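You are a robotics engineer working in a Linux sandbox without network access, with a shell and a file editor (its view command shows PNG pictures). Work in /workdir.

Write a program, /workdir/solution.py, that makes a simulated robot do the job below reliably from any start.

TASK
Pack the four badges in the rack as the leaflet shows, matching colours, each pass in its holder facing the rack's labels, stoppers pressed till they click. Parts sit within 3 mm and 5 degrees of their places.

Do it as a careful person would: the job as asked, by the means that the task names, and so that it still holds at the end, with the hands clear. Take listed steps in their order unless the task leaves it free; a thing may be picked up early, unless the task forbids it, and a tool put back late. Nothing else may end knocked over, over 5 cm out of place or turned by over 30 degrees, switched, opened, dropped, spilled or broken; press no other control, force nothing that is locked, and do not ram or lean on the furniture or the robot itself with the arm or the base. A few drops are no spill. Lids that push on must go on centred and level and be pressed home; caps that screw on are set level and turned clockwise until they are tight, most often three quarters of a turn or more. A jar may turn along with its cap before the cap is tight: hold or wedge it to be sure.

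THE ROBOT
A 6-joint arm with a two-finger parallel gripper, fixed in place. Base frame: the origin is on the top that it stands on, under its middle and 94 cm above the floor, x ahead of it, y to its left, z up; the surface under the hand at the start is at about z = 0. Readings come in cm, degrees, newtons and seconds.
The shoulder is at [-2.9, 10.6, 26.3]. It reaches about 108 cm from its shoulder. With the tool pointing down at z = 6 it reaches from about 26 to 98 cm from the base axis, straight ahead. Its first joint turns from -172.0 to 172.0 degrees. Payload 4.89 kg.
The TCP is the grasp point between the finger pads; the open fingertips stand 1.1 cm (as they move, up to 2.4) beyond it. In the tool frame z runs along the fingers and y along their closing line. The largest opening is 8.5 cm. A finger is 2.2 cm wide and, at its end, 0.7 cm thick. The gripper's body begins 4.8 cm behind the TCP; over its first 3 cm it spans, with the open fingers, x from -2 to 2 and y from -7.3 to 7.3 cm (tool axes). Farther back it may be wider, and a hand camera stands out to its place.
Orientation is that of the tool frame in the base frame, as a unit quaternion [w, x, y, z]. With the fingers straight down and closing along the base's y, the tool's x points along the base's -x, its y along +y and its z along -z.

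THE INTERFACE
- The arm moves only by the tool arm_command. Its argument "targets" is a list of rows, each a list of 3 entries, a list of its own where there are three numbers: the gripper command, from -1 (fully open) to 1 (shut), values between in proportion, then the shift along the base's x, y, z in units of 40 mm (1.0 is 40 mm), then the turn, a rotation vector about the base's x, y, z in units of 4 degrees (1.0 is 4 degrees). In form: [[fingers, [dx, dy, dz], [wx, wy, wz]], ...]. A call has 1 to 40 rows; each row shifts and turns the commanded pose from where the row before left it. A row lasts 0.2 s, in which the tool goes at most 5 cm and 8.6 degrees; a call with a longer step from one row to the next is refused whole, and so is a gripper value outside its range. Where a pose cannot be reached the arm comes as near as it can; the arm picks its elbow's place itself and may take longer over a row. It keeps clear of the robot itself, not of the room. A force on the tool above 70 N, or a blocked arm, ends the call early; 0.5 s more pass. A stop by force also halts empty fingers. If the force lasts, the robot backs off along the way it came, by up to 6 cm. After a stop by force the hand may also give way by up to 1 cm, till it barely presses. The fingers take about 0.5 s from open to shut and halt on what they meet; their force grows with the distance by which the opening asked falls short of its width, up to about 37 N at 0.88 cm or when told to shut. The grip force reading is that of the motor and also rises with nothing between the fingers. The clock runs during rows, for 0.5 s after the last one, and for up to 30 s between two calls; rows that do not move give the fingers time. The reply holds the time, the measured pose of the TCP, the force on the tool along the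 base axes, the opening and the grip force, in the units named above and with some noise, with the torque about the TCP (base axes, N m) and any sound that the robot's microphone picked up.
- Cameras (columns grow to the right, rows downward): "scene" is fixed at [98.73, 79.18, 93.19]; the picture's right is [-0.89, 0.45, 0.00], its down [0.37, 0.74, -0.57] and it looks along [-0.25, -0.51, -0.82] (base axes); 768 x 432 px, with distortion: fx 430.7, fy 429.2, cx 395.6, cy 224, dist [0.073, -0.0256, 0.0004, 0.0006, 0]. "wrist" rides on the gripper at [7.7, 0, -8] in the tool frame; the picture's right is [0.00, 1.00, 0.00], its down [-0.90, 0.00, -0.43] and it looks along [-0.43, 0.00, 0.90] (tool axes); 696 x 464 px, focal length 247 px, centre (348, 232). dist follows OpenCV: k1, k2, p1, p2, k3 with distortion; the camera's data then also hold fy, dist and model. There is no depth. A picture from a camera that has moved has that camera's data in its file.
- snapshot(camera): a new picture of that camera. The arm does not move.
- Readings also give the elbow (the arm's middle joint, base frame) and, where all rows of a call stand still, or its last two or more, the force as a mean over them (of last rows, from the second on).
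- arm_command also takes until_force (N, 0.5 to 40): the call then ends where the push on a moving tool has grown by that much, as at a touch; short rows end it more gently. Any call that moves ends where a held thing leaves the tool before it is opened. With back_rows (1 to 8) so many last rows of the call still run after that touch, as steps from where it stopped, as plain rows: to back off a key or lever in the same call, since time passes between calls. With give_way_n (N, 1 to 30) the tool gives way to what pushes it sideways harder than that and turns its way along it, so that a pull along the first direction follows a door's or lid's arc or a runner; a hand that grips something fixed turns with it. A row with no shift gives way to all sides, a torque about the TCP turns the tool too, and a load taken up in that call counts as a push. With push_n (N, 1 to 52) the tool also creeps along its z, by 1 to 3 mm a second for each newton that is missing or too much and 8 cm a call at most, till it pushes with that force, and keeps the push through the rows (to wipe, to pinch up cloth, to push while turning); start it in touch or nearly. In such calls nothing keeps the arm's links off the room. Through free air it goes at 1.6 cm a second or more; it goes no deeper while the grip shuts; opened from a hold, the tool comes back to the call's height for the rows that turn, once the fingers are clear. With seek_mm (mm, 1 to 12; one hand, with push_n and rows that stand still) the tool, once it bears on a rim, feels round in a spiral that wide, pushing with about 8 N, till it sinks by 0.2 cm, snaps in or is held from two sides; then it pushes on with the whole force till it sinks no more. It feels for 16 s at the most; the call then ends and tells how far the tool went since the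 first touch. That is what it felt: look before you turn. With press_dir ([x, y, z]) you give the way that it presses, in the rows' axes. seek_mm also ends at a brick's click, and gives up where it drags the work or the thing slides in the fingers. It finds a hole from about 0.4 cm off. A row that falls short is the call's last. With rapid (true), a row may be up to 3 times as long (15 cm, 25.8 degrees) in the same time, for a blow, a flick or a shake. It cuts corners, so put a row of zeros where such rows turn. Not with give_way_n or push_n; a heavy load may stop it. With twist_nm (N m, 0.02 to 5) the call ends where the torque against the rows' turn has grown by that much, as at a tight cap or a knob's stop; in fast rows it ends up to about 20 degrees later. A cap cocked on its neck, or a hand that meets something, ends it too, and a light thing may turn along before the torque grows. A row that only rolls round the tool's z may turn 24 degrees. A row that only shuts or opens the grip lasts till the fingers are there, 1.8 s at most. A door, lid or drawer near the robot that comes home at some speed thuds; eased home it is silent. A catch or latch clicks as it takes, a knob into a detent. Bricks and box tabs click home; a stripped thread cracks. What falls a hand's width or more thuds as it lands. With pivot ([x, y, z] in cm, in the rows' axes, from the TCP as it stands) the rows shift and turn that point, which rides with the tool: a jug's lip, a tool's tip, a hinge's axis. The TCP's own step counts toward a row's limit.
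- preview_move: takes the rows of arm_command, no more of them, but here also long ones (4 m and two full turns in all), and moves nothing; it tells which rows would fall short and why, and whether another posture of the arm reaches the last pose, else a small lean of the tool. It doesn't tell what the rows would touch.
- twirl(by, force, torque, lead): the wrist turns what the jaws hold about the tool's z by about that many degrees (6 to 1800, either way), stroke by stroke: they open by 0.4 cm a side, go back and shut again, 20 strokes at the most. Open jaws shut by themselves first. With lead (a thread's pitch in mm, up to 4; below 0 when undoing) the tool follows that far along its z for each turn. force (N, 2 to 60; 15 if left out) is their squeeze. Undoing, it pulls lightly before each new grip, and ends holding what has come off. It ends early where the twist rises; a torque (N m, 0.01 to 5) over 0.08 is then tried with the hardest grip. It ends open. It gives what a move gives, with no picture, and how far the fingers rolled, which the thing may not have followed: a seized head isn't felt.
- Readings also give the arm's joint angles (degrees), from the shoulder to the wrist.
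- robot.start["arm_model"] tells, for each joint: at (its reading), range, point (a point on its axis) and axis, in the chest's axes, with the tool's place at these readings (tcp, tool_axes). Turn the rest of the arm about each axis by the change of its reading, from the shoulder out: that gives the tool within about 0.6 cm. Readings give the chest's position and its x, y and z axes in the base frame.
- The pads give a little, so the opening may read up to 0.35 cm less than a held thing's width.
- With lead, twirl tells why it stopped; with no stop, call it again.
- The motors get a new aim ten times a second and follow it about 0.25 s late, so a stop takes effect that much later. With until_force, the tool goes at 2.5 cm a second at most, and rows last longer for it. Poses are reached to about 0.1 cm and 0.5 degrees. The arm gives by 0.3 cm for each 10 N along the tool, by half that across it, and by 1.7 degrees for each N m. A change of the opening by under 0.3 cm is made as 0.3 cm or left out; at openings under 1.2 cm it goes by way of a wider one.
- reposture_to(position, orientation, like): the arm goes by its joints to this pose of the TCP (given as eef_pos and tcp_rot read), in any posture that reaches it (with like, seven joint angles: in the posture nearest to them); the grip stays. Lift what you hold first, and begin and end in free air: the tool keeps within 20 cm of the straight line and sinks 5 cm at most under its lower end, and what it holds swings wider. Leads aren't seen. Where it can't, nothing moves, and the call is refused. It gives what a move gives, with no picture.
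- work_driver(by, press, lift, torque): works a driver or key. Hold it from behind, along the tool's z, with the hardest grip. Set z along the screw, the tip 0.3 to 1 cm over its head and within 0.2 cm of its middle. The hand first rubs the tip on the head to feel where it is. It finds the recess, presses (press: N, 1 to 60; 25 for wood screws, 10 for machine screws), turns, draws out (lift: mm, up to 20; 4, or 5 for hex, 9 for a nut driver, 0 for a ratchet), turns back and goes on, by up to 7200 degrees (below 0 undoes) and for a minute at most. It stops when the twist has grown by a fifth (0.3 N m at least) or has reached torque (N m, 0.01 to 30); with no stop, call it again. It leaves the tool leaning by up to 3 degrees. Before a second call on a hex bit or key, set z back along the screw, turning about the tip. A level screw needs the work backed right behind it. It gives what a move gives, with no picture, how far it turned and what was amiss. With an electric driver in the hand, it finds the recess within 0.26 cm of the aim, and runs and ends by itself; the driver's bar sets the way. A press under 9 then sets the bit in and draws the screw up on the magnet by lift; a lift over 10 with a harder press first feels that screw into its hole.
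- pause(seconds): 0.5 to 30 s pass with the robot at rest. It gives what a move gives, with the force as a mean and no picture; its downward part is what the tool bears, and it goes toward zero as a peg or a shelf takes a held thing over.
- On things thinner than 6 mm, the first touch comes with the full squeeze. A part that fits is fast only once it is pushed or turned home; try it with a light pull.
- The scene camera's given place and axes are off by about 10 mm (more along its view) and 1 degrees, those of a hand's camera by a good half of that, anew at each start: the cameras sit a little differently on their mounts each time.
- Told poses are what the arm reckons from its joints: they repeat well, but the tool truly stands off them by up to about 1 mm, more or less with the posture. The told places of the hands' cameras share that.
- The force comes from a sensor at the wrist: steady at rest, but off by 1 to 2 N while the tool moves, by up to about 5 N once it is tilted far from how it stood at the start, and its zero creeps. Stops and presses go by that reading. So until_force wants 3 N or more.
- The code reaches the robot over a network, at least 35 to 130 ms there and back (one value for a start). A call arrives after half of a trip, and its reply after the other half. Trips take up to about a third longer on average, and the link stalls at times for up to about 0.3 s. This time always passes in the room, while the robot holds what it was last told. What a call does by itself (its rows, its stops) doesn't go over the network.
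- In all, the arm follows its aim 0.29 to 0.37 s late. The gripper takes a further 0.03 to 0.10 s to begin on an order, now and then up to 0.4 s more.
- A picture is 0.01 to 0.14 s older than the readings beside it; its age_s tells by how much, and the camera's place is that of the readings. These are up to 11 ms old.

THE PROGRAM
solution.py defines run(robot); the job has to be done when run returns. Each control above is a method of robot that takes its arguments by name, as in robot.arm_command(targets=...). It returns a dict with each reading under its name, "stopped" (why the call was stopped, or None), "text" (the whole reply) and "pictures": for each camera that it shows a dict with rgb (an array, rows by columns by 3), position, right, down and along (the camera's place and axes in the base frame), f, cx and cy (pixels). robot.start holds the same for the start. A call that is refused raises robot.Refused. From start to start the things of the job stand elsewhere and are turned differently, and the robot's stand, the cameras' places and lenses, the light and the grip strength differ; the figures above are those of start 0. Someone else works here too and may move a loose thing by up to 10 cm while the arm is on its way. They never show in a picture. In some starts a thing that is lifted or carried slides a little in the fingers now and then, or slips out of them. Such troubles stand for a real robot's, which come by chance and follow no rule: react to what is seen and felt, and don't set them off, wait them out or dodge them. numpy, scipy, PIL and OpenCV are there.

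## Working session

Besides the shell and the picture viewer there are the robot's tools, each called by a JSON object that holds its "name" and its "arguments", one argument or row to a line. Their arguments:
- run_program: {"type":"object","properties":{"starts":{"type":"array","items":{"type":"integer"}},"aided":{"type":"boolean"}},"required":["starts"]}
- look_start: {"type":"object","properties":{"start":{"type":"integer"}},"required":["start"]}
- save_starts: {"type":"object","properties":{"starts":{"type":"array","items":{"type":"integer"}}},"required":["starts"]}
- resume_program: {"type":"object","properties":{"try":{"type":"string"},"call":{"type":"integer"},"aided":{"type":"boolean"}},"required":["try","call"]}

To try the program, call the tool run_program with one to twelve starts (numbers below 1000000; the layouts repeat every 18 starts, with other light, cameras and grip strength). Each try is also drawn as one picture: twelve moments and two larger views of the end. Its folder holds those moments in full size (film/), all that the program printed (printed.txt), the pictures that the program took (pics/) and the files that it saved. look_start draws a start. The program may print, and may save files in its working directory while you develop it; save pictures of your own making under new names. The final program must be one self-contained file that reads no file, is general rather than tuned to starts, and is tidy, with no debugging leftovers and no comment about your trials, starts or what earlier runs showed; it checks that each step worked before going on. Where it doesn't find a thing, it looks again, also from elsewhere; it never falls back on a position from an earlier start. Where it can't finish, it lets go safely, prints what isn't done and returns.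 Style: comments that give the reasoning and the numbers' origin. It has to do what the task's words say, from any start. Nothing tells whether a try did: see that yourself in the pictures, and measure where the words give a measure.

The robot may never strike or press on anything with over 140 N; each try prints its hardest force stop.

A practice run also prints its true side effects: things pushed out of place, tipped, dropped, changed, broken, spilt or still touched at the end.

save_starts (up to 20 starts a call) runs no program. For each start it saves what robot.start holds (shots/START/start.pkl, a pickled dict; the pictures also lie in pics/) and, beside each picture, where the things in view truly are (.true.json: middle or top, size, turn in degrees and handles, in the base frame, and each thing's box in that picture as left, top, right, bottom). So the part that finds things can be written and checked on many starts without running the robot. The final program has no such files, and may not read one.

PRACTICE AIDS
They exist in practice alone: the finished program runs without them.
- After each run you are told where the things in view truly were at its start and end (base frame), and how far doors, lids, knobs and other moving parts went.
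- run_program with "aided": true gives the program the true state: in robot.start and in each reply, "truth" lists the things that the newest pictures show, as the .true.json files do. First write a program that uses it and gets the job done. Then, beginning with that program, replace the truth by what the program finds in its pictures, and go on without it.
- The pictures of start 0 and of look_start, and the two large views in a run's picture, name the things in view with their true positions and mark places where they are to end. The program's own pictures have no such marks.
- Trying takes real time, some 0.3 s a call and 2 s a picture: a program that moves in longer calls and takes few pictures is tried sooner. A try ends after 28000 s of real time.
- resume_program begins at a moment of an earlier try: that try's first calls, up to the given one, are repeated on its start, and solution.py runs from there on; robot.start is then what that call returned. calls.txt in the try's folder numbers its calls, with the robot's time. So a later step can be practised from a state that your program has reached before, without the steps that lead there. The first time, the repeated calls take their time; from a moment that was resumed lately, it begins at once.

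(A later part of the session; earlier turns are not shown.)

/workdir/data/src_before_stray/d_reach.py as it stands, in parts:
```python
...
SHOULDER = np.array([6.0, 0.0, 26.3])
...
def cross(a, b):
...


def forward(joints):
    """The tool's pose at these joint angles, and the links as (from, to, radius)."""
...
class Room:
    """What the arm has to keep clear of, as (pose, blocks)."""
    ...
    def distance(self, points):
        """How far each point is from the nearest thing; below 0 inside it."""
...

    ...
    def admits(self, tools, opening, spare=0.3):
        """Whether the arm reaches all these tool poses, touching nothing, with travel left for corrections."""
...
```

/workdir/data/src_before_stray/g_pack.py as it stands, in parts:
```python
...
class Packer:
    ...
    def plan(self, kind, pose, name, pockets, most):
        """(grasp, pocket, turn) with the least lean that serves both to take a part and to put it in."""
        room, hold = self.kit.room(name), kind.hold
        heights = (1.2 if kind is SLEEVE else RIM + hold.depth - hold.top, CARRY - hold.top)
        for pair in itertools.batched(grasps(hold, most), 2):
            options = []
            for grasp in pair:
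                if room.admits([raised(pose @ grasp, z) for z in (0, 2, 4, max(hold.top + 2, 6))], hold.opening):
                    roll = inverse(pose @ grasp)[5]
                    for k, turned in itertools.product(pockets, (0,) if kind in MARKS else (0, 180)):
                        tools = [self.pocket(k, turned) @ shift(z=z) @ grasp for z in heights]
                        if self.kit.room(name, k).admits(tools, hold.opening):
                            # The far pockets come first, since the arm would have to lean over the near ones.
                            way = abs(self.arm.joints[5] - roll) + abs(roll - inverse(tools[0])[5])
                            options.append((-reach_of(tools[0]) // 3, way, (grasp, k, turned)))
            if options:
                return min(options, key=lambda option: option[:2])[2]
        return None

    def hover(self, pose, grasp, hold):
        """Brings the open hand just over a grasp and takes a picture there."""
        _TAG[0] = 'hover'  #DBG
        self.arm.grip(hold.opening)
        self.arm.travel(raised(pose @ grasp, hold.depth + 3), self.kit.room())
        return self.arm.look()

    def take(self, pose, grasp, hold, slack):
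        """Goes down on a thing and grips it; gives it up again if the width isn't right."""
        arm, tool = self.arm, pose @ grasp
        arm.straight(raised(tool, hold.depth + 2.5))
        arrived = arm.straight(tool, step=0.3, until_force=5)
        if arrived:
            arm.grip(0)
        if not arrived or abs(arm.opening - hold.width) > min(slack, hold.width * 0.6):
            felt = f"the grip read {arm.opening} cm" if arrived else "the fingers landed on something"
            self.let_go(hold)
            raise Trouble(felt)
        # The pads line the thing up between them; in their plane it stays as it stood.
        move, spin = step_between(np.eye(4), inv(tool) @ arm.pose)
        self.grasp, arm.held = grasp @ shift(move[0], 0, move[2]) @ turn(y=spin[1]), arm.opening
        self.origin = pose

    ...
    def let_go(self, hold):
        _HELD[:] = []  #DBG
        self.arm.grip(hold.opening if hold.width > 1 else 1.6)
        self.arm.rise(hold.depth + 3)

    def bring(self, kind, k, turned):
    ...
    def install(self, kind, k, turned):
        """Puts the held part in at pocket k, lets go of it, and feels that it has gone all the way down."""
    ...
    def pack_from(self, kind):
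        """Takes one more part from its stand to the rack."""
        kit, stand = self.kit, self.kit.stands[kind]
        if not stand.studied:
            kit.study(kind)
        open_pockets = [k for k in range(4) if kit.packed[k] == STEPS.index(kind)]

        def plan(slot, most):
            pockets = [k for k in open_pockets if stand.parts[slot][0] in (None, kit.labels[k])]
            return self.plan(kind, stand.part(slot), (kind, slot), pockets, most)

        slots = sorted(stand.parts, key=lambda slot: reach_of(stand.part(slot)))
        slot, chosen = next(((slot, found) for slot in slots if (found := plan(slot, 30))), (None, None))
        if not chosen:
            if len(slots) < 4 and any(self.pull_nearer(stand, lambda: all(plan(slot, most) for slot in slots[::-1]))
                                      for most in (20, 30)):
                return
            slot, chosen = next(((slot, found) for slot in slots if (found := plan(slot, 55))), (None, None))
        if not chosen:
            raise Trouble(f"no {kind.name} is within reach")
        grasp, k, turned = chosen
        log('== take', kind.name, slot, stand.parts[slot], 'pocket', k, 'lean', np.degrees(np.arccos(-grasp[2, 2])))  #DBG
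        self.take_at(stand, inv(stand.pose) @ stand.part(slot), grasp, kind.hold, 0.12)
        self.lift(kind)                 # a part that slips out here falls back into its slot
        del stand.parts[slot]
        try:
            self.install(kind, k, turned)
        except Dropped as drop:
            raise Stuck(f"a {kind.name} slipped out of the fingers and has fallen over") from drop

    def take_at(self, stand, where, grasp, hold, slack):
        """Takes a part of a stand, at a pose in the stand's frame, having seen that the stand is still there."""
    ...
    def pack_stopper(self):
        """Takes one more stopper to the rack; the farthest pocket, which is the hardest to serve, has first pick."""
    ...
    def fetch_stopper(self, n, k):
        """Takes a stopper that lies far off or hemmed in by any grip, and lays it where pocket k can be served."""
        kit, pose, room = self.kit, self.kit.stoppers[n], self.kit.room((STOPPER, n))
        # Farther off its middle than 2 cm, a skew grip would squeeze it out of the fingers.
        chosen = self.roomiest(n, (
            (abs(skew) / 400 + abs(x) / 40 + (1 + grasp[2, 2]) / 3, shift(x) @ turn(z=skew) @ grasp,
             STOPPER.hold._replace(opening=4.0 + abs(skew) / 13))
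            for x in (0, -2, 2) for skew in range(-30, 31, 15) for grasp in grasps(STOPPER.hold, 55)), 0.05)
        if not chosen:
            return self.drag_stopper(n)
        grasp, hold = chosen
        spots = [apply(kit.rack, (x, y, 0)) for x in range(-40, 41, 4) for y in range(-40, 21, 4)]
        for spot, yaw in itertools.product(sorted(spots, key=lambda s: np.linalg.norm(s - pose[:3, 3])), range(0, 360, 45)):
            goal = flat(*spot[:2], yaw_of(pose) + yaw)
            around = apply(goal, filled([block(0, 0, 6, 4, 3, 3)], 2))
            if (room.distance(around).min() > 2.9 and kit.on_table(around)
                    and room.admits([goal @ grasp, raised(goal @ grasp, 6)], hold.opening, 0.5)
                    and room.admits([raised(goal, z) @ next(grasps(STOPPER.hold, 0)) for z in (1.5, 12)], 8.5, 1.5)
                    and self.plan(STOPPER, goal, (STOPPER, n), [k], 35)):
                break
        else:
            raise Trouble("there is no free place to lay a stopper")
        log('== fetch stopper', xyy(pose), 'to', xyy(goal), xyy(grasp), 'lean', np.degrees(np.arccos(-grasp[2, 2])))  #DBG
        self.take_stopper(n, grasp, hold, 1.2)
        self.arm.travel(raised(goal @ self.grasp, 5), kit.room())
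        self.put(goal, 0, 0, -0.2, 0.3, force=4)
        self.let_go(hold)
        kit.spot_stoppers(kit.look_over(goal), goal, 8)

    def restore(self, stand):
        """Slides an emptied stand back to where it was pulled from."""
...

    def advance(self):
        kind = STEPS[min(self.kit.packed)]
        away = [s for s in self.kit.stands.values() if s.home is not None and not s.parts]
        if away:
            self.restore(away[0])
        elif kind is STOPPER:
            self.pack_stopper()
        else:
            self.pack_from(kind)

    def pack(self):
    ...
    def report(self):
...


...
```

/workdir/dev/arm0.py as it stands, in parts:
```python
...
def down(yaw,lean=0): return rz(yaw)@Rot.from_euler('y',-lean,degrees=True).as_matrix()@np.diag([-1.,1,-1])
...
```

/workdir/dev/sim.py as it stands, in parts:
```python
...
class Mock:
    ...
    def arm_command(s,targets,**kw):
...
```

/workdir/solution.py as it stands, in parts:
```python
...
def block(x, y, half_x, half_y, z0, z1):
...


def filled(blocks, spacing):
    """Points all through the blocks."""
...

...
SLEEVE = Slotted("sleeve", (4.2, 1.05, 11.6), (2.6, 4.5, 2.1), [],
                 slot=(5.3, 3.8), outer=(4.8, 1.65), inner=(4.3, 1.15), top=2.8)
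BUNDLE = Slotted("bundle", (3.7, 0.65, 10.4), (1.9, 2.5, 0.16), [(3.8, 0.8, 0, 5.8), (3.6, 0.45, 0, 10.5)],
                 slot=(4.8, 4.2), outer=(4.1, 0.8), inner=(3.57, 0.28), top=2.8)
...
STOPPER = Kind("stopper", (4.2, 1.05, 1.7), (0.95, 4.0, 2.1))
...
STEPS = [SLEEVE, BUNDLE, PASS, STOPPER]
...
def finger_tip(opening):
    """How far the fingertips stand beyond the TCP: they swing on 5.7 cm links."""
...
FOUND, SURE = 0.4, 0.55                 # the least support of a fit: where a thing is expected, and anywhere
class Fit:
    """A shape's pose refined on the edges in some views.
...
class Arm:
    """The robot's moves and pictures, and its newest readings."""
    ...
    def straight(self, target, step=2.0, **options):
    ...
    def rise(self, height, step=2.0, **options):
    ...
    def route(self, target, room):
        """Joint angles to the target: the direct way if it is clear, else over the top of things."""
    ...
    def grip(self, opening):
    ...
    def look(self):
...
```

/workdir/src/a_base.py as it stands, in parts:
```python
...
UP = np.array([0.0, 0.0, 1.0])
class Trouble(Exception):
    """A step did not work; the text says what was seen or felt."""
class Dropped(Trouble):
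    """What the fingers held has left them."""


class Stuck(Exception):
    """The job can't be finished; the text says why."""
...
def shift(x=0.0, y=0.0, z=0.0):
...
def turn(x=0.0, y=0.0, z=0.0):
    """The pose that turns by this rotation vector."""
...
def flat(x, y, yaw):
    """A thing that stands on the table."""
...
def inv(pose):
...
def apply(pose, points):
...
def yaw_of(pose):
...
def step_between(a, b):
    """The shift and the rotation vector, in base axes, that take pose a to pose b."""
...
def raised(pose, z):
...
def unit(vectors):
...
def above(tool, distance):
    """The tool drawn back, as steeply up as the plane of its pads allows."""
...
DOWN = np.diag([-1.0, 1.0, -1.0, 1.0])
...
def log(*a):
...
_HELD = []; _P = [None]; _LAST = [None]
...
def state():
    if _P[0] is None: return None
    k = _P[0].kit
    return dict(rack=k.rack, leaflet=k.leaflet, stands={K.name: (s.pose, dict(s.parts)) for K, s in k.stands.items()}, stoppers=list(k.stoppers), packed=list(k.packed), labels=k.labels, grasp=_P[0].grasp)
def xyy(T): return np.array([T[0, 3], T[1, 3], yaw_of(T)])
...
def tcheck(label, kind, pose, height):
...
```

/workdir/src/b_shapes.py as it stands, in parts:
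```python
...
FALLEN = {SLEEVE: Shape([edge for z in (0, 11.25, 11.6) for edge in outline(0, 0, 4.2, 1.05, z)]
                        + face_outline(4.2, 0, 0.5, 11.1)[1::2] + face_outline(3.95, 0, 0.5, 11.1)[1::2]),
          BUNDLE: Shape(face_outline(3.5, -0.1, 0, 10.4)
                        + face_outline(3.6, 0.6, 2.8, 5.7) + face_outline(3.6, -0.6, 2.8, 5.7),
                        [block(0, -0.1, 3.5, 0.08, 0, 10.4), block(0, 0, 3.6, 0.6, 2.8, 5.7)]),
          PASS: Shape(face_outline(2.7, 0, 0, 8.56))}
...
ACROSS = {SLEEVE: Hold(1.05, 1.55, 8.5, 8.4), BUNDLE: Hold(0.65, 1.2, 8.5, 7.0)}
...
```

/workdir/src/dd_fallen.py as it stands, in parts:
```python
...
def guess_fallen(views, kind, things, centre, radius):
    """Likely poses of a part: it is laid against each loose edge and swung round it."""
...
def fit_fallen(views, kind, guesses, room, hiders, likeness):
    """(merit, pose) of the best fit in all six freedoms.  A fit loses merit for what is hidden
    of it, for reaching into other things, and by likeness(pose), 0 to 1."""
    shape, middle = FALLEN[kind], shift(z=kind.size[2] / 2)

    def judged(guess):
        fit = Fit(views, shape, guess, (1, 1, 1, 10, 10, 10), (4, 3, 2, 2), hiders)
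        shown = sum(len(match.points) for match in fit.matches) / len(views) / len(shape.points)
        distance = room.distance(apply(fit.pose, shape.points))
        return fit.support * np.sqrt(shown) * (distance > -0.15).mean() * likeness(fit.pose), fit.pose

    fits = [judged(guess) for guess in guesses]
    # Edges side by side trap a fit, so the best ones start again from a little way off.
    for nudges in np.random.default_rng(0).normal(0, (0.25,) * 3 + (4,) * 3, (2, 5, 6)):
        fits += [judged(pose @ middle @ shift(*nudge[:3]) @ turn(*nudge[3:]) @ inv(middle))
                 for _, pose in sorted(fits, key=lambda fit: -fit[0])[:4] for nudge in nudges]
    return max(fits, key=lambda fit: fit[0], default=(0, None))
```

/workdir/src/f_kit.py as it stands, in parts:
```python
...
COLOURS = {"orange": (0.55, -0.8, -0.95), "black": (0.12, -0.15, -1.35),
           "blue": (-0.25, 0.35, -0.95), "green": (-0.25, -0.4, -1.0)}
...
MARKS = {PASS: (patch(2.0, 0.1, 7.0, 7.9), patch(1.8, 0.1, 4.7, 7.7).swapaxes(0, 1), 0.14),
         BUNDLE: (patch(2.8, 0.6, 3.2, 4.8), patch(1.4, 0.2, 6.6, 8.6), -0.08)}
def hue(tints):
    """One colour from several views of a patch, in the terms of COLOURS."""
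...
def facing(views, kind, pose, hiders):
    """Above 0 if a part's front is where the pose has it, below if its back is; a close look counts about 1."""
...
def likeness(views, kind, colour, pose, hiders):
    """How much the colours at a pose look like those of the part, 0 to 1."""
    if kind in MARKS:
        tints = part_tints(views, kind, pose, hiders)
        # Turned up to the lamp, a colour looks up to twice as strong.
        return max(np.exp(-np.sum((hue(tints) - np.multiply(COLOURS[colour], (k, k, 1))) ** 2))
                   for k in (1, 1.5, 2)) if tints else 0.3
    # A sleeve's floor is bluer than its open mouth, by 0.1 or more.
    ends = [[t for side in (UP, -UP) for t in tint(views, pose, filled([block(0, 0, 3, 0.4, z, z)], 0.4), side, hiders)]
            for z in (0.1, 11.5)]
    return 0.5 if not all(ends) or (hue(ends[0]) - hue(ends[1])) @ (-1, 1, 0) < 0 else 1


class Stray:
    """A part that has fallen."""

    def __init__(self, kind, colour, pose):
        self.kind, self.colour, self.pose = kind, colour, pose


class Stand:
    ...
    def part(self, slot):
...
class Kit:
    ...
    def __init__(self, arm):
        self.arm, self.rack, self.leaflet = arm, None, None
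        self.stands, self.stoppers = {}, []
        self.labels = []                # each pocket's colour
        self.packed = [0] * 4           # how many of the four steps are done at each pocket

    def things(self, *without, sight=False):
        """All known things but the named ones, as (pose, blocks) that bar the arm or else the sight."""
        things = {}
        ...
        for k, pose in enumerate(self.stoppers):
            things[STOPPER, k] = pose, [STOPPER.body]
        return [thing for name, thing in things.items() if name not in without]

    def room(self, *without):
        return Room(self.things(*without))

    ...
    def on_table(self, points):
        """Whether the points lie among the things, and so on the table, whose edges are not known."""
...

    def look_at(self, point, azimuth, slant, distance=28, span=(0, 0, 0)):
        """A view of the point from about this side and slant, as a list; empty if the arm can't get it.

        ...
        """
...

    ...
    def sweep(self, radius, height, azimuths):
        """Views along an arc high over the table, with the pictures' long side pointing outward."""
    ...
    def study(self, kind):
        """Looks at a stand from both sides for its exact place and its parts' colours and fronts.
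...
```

View /workdir/v/a.png

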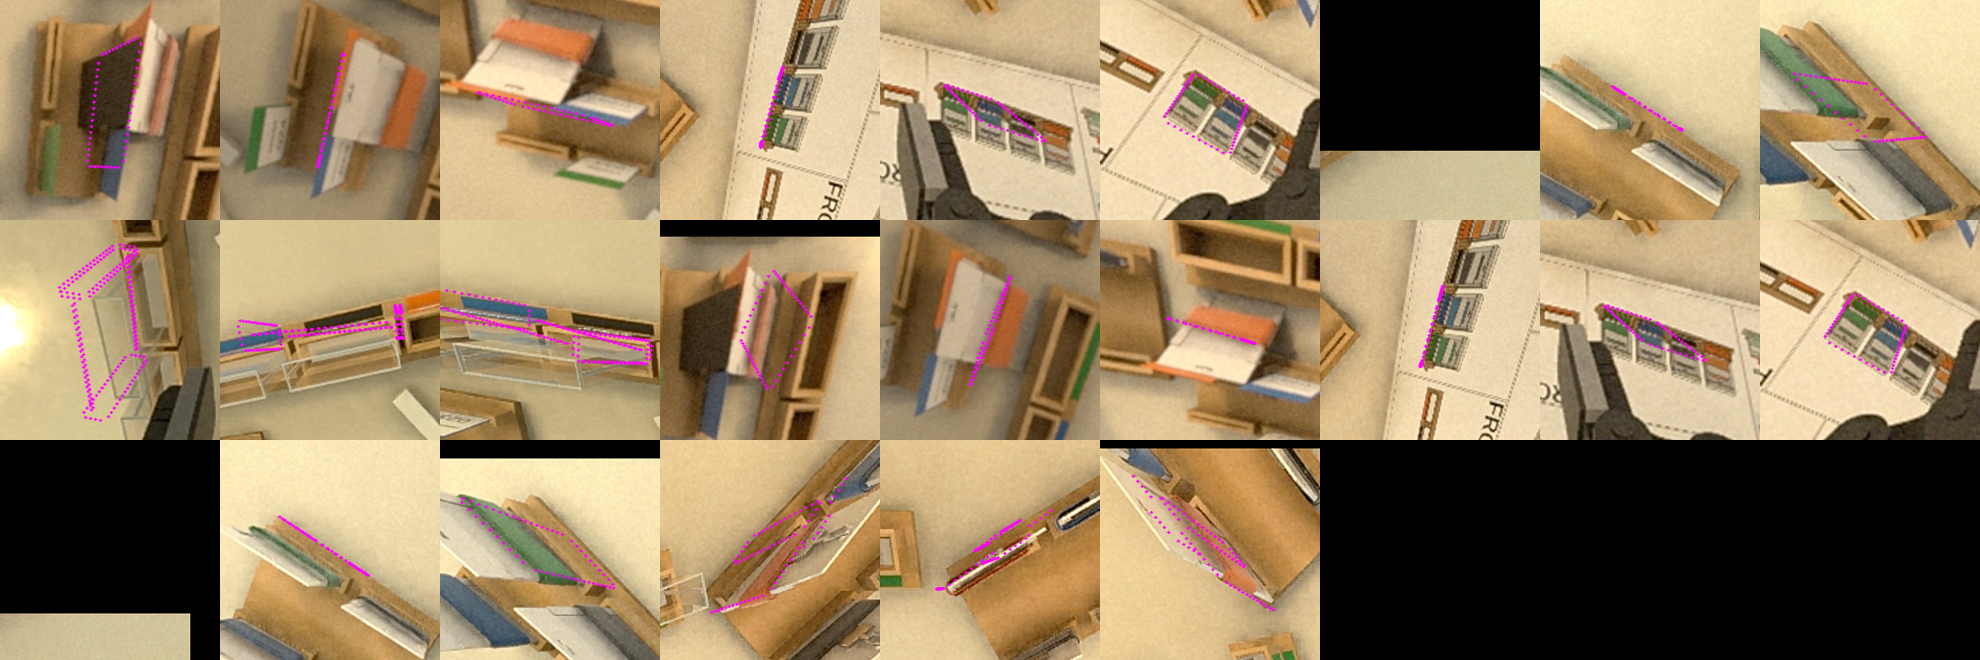

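```bash
cd /workdir; sed -i 's/\bDropped\b/Lost/g' src/*.py dev/drop.py; python - <<'E'
def sub(f,a,b,n=1):
    s=open(f).read(); assert s.count(a)>=1,(f,a); assert n!=1 or s.count(a)==1,(f,a,s.count(a)); open(f,'w').write(s.replace(a,b))
A='src/a_base.py'; K='src/f_kit.py'; G='src/g_pack.py'; D='src/d_reach.py'; F='src/dd_fallen.py'
sub(A,'''"""What the fingers held has left them."""''','''"""A part has left the fingers, or is not where they went for it."""''')
sub(A,"stoppers=list(k.stoppers),","stoppers=list(k.stoppers), strays=[(s.kind.name, s.colour, s.pose) for s in k.strays],")
sub(F,'''        return fit.support * np.sqrt(shown) * (distance > -0.15).mean() * likeness(fit.pose), fit.pose
''','''        rests = (distance > -0.15).mean() * (distance.min() < 0.6)
        return fit.support * np.sqrt(shown) * rests * likeness(fit.pose), fit.pose
''')
sub(F,"for reaching into other things, and by","for reaching into other things or hanging in the air, and by")
sub(K,'''        return max(np.exp(-np.sum((hue(tints) - np.multiply(COLOURS[colour], (k, k, 1))) ** 2))
                   for k in (1, 1.5, 2)) if tints else 0.3
''','''        errors = [min(np.sum((hue([t]) - np.multiply(COLOURS[colour], (k, k, 1))) ** 2) for k in (1, 1.5, 2))
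                  for t in tints]
        return np.exp(-np.array(errors)).sum() / max(len(tints), 2)
''')
sub(K,'''    """A part that has fallen."""

    def __init__(self, kind, colour, pose):
        self.kind, self.colour, self.pose = kind, colour, pose
''','''    """A part that has fallen; its pose is None as long as it has not been found."""

    def __init__(self, kind, colour):
        self.kind, self.colour, self.pose = kind, colour, None
        self.spot = None                # where it was lost or last seen
''')
sub(K,"self.stands, self.stoppers = {}, []","self.stands, self.stoppers, self.strays = {}, [], []")
sub(K,'''            things[STOPPER, k] = pose, [STOPPER.body]
''','''            things[STOPPER, k] = pose, [STOPPER.body]
        for stray in self.strays:
            if stray.pose is not None:
                things[stray] = stray.pose, stray.kind.opaque if sight else [stray.kind.body]
''')
sub(K,'''    def look_at(self, point''','''    def free_places(self, near, half_x, half_y, *without):
        """Places on the table, the nearest first, with a patch of this size and 2 cm more clear round them."""
        room, patch_points = self.room(*without), filled([block(0, 0, half_x, half_y, 3, 3)], 2)
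        spots = [apply(self.rack, (x, y, 0)) for x in range(-40, 41, 4) for y in range(-40, 21, 4)]
        for spot in sorted(spots, key=lambda spot: np.linalg.norm(spot - near[:3, 3])):
            for yaw in range(0, 360, 45):
                place = flat(*spot[:2], yaw_of(near) + yaw)
                around = apply(place, patch_points)
                if room.distance(around).min() > 2.9 and self.on_table(around):
                    yield place

    def look_at(self, point''')
s=open(K).read()
s+='''
    def look_round(self, point, count, slant, distance):
        return [view for azimuth in range(slant, slant + 360, 360 // count)
                for view in self.look_at(point, azimuth, slant, distance)]

    def back_in_stand(self, stray, views):
        """Whether a stray stands straight in a slot of its stand; if so it counts as the stand's again."""
        kind, stand, hiders = stray.kind, self.stands[stray.kind], self.hiders(stray)
        for slot in set(kind.slots) - set(stand.parts):
            pose = stand.pose @ shift(*slot, 1.0)
            support = Fit(views, FALLEN[kind], pose, (0.02, 0.02, 0.02, 0.3, 0.05, 0.05), hiders=hiders).support
            vote = facing(views, kind, pose, hiders) if kind in MARKS else 1
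            log('  in slot?', slot, round(support, 2), vote, likeness(views, kind, stray.colour, pose, hiders))  #DBG
            if support > FOUND and abs(vote) > 0.2 and likeness(views, kind, stray.colour, pose, hiders) > 0.4:
                stand.parts[slot] = stray.colour, 0 if vote > 0 else 180
                self.strays.remove(stray)
                return True
        return False

    def track_down(self, stray, spot):
        """Looks for a stray round a spot, and then round its likeliest place until closer looks bear that out."""
        kind, colour = stray.kind, stray.colour
        things, hiders = self.things(stray), self.hiders(stray)
        stray.spot = middle = np.r_[spot[:2], 3]
        guesses, stray.pose = [] if stray.pose is None else [stray.pose], None
        _TAG[0] = 'track ' + kind.name  #DBG
        views, radius = self.look_round(middle, 6, 22, 36), 28
        if self.back_in_stand(stray, views):
            return
        for slant in (30, 14, 38, 20, 26, None):
            guesses += guess_fallen(views, kind, things, stray.spot, radius)
            merit, pose = fit_fallen(views, kind, guesses, Room(things), hiders,
                                     lambda pose: likeness(views, kind, colour, pose, hiders))
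            if pose is not None: log('! tracked', len(views), round(merit, 2), apply(pose, (0, 0, kind.size[2] / 2)), 'z', pose[:3, 2], 'y', pose[:3, 1]); tcheck('tracked', kind.name, pose, kind.size[2])  #DBG
            if merit < 0.25:
                stray.pose, guesses = None, []
                if radius > 28:
                    return
                views, radius = views + self.sweep(66, 45, range(-100, 101, 20)), 50
                continue
            before, middle = middle, apply(pose, (0, 0, kind.size[2] / 2))
            vote = facing(views, kind, pose, hiders) if kind in MARKS else 1
            borne_out = stray.pose is not None and np.linalg.norm(middle - before) < 1 and abs(vote) > 0.4
            stray.pose = pose if vote > 0 else pose @ turn(z=180)
            if borne_out:
                # Whatever reaches down to the table rests on it.
                lowest = apply(pose, FALLEN[kind].points)[:, 2].min()
                stray.pose, stray.spot = raised(stray.pose, -lowest * (lowest < 0.4)), middle
                return
            if slant:
                guesses = [pose]
                views += self.look_round(middle, 4, slant, 26)
        stray.pose = None
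'''
open(K,'w').write(s)
s=open(D).read()
s+='''

def grasps_across(kind):
    """Tool poses, in a part's frame, for a grip across its width from the side of either face; the handiest first."""
    hold = ACROSS[kind]
    leans = sorted(range(40, 141, 10), key=lambda lean: abs(lean - 58))
    for share, lean, face, flip in itertools.product((0.74, 0.9, 0.42, 0.16), leans, (1, -1), (90, -90)):
        corner = 1.1 * abs(np.cos(np.radians(lean)))
        yield (shift(0, face * (hold.top - hold.depth + corner), share * kind.size[2]) @ turn(x=-face * lean)
               @ turn(z=flip) @ DOWN @ shift(z=-finger_tip(hold.width)))
'''
open(D,'w').write(s)

sub(G,'''                if room.admits([raised(pose @ grasp, z) for z in (0, 2, 4, max(hold.top + 2, 6))], hold.opening):
''','''                way_in = [above(pose @ grasp, z) for z in (0, 2, 4)] + [raised(pose @ grasp, max(hold.top + 2, 6))]
                if room.admits(way_in, hold.opening):
''')
sub(G,"self.arm.travel(raised(pose @ grasp, hold.depth + 3), self.kit.room())","self.arm.travel(above(pose @ grasp, hold.depth + 3), self.kit.room())")
sub(G,'''        arm.straight(raised(tool, hold.depth + 2.5))
        arrived = arm.straight(tool, step=0.3, until_force=5)
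        if arrived:
''','''        # Across a sleeve's width the jaws have only 0.1 cm to spare, so they feel their way over it.
        for _ in range(9 if hold.opening - hold.width < 0.5 else 1):
            arm.straight(above(tool, hold.depth + 2.5))
            torque = arm.reply["ft_torque"]
            if arrived := arm.straight(tool, step=0.3, until_force=5):
                break
            # The twist tells which finger has landed; the hand shifts that way.
            side = np.sign(np.cross(UP, np.subtract(arm.reply["ft_torque"], torque)) @ tool[:3, 1])
            log('! landed', side, arm.pose[2, 3] - tool[2, 3], np.subtract(arm.reply["ft_torque"], torque))  #DBG
            tool = tool @ shift(y=0.08 * side)
        if arrived:
''')
sub(G,"            raise Trouble(felt)\n","            raise Lost(felt)\n")
sub(G,"        self.arm.rise(hold.depth + 3)\n","        self.arm.straight(above(self.arm.aim, hold.depth + 3))\n")
sub(G,'''        self.take_at(stand, inv(stand.pose) @ stand.part(slot), grasp, kind.hold, 0.12)
        self.lift(kind)                 # a part that slips out here falls back into its slot
        del stand.parts[slot]
        try:
            self.install(kind, k, turned)
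        except Lost as drop:
            raise Stuck(f"a {kind.name} slipped out of the fingers and has fallen over") from drop
''','''        stray = Stray(kind, stand.parts[slot][0])
        try:
            self.take_at(stand, inv(stand.pose) @ stand.part(slot), grasp, kind.hold, 0.12)
            del stand.parts[slot]
            self.lift(kind)
            self.install(kind, k, turned)
        except Lost:
            stand.parts.pop(slot, None)
            self.look_for(stray)
            raise

    def look_for(self, stray):
        """Finds a part that the hand has just lost or set down."""
        _HELD[:] = []; log('! lost', self.arm.pose[:3, 3], [(t['name'][:12], t['centre'], t['tilt']) for t in _TRUTH[0] or [] if t['tilt'] > 4])  #DBG
        spot = self.arm.pose[:3, 3]
        self.arm.rise(np.clip(22 - spot[2], 0, 8))
        if stray not in self.kit.strays:
            self.kit.strays.append(stray)
        self.kit.track_down(stray, spot)

    def pack_stray(self, stray):
        """Takes a fallen part to the rack, or first stands it up.  Returns False if no grip serves."""
        kit, kind = self.kit, stray.kind
        pockets = [k for k in range(4) if kit.packed[k] == STEPS.index(kind) and stray.colour in (None, kit.labels[k])]

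        def plan(pose):
            return self.plan(kind, pose, stray, pockets, 55)

        chosen = plan(stray.pose)
        if not chosen:
            return kind in ACROSS and self.stand_up(stray, plan)
        grasp, k, turned = chosen
        log('== take stray', kind.name, 'pocket', k, 'lean', np.degrees(np.arccos(-grasp[2, 2])))  #DBG
        try:
            self.take_stray(stray, grasp, kind.hold, 0.12)
            self.install(kind, k, turned)
        except Lost:
            self.look_for(stray)
            raise
        return True

    def take_stray(self, stray, grasp, hold, slack):
        self.hover(stray.pose, grasp, hold)
        self.take(stray.pose, grasp, hold, slack)
        self.kit.strays.remove(stray)
        self.lift(stray.kind)

    def berths(self, stray):
        """Where to set a lying part down, as (pose, whether it is then upright); the best first."""
        kit, kind = self.kit, stray.kind
        if kind is SLEEVE:
            yield from ((place, True) for place in itertools.islice(kit.free_places(stray.pose, 5, 2, stray), 160))
        else:
            # A bundle can't stand by itself, but it can lean in a slot of the sleeves' empty stand.
            for slot, side, face in itertools.product(SLEEVE.slots, (0, 180), (0, 180)):
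                yield (kit.stands[SLEEVE].pose @ shift(*slot, 1.1) @ turn(z=side) @ shift(y=0.6) @ turn(x=35)
                       @ turn(z=face)), True
        # Failing that, it is laid flat in the open with its top towards the robot, for a better grip.
        for place in itertools.islice(kit.free_places(stray.pose, 6, 7, stray), 320):
            if unit(place[:2, 3] - SHOULDER[:2]) @ place[:2, 1] > 0.6:
                for face in (0, 180):
                    yield place @ shift(0, kind.size[2] / 2, kind.size[1]) @ turn(x=90) @ turn(z=face), False

    def stand_up(self, stray, plan):
        """Takes a lying part across its width and sets it down so that plan(pose) finds a grip on its top."""
        arm, kit, hold = self.arm, self.kit, ACROSS[stray.kind]

        def serves(tool):
            return room.admits([tool, above(tool, 2), above(tool, 4.5), raised(tool, 9)], hold.opening, 0.1)

        room = kit.room(stray)
        picks = [grasp for grasp in grasps_across(stray.kind) if serves(stray.pose @ grasp)]
        log('! picks', len(picks))  #DBG
        if picks and stray.kind is BUNDLE:
            kit.study(SLEEVE)
            room = kit.room(stray)
        for berth, upright in self.berths(stray) if picks else ():
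            grasp = next((grasp for grasp in picks if serves(berth @ grasp)), None)
            if grasp is not None and (not upright or plan(berth)):
                break
        else:
            return False
        log('== stand up', stray.kind.name, berth[:3, 3], upright, 'grasp', grasp[:3, 3], 'lean', np.degrees(np.arccos(-grasp[2, 2])))  #DBG
        try:
            self.take_stray(stray, grasp, hold, 0.5)
            arm.travel(raised(berth @ self.grasp, 5), kit.room())
            arm.straight(raised(berth @ self.grasp, -0.3), step=0.3, until_force=4)
            log('! set down', arm.pose[2, 3] - (berth @ self.grasp)[2, 3]); _TAG[0] = 'set down'; arm.look(); tcheck('set', stray.kind.name, arm.pose @ inv(self.grasp), stray.kind.size[2])  #DBG
            self.let_go(hold)
            stray.pose = berth
        except Lost as loss:
            print("Setback:", loss)
        self.look_for(stray)
        return True
''')
sub(G,'''        spots = [apply(kit.rack, (x, y, 0)) for x in range(-40, 41, 4) for y in range(-40, 21, 4)]
        for spot, yaw in itertools.product(sorted(spots, key=lambda s: np.linalg.norm(s - pose[:3, 3])), range(0, 360, 45)):
            goal = flat(*spot[:2], yaw_of(pose) + yaw)
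            around = apply(goal, filled([block(0, 0, 6, 4, 3, 3)], 2))
            if (room.distance(around).min() > 2.9 and kit.on_table(around)
                    and room.admits(''','''        for goal in kit.free_places(pose, 6, 4, (STOPPER, n)):
            if (room.admits(''')
sub(G,'''        kind = STEPS[min(self.kit.packed)]
        away = [s for s in self.kit.stands.values() if s.home is not None and not s.parts]
        if away:
            self.restore(away[0])
        elif kind is STOPPER:
            self.pack_stopper()
        else:
            self.pack_from(kind)
''','''        kit, kind = self.kit, STEPS[min(self.kit.packed)]
        away = [stand for stand in kit.stands.values() if stand.home is not None and not stand.parts]
        if any(stray.pose is not None and self.pack_stray(stray) for stray in list(kit.strays)):
            return
        if kit.strays and not kit.stands[kind].parts:
            kit.track_down(kit.strays[0], kit.strays[0].spot)
            raise Trouble(f"a {kind.name} has fallen where it can't be found or gripped")
        if away:
            self.restore(away[0])
        elif kind is STOPPER:
            self.pack_stopper()
        else:
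            self.pack_from(kind)
''')
E
cat >> dev/lib.py <<'E'
_kit_of=kit_of
def kit_of(v,strays=False):
    k=_kit_of(v)
    if strays:
        for n,c,p in v.state.get('strays',[]): s=Stray({K.name:K for K in STEPS}[n],c); s.pose=p; k.strays.append(s)
    return k
E
cat > dev/x5.py <<'E'
_rng=np.random.default_rng(int(time.time()))
def let_fall(arm,poses,j):
    """test only: opens the fingers part way along these poses"""
    rows=[]; arm.fingers=0.2
    for i,pose in enumerate(poses[:j]):
        move,spin=(p.round(2) for p in step_between(arm.aim,pose)); arm.aim=shift(*arm.aim[:3,3]+move)@turn(*spin)@shift(*-arm.aim[:3,3])@arm.aim
        rows.append([1.0 if i<j-2 else 0.2,(move/4).tolist(),(spin/4).tolist()])
    arm.reply=arm.robot.arm_command(targets=rows+[[0.2,[0,0,0],[0,0,0]]]*3); arm.held,arm.load=0.0,(); _HELD[:]=[]
    log('! let fall at',j,len(poses),arm.pose[:3,3]); raise Lost('a part slipped out of the fingers')
def arm_drop(P,where):
    def travel(target,room):
        if not P.arm.held: return Arm.travel(P.arm,target,room)
        del P.arm.travel; W=[forward(q)[0] for q in P.arm.route(target,room)]; let_fall(P.arm,W,int(_rng.integers(2,max(3,len(W)-1))))
    def lift(kind):
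        del P.lift; a=P.arm.aim; off=np.r_[_rng.normal(0,0.25,2),0]; let_fall(P.arm,[shift(*off*k/4)@raised(a,1.3*k) for k in range(1,5)],4)
    if where=='carry': P.arm.travel=travel
    else: P.lift=lift
def run(robot):
    P=Packer(robot); _P[0]=P; kit=P.kit; adv=P.advance
    plan={int(_rng.integers(0,4))+4*n:str(_rng.choice(WHERE)) for n in STAGES}; log('! plan',plan)
    def advance():
        n=sum(kit.packed)
        if n>=4*max(STAGES) and not plan and not kit.strays and n>P.last: raise Stuck('test over')
        if n in plan: arm_drop(P,plan.pop(n)); P.last=n
        adv()
    P.advance=advance
    try: P.pack()
    except (Trouble,Stuck) as e: log('TROUBLE',e); print(e)
    P.report()
E
(echo "STAGES=(0,1); WHERE=['carry','carry','lift']"; cat dev/x5.py) > dev/x5a.py; python build.py dbg dev/x5a.py; python -c "
import ast;ast.parse(open('solution.py').read())"; python -m pyflakes solution.py 2>&1 | head; cat dev/lg.py
```

```text
python3.13: No module named pyflakes
import sys,re,glob
# compact log: one line per part
d=glob.glob(f'/workdir/runs/{sys.argv[1]}*')
for dd in sorted(d):
  print('#',dd.split('/')[-1]); out=''
  for l in open(dd+'/log.txt'):
    l=l.strip().replace(', ',',').replace('-0.0,','0,').replace('0.0,','0,').replace(',0.0]',',0]').replace(',-0.0]',',0]')
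    l=re.sub(r'(?<![0-9])0\.','.',l)
    m=re.match(r'TRUE (to take|gripped|carried|placed\w*( True| False)?|\S+) .* off (\S+) yaw (\S+) tilt (\S+)',l)
    if l.startswith('=='): out+='\n'+l[3:].replace('pocket ','p').replace('lean ','L').replace('take ','')
    elif m and m[1][0] in 'tgcp': out+=f' {m[1][0]}{"!" if m[2]==" True" else ""}{m[3]}{(float(m[4])+90)%180-90:.1f}'+(f'T{m[5]}' if m[5] not in '01' else '')
    elif l.startswith(('check','stopper check')): out+=' S'+l.split()[-1][:3]
    elif l.startswith('foot'): out+='.'
    elif l.startswith(('TROUBLE','hues','studied','labels','low cal','!')): out+='\n'+l
  print(out)
```

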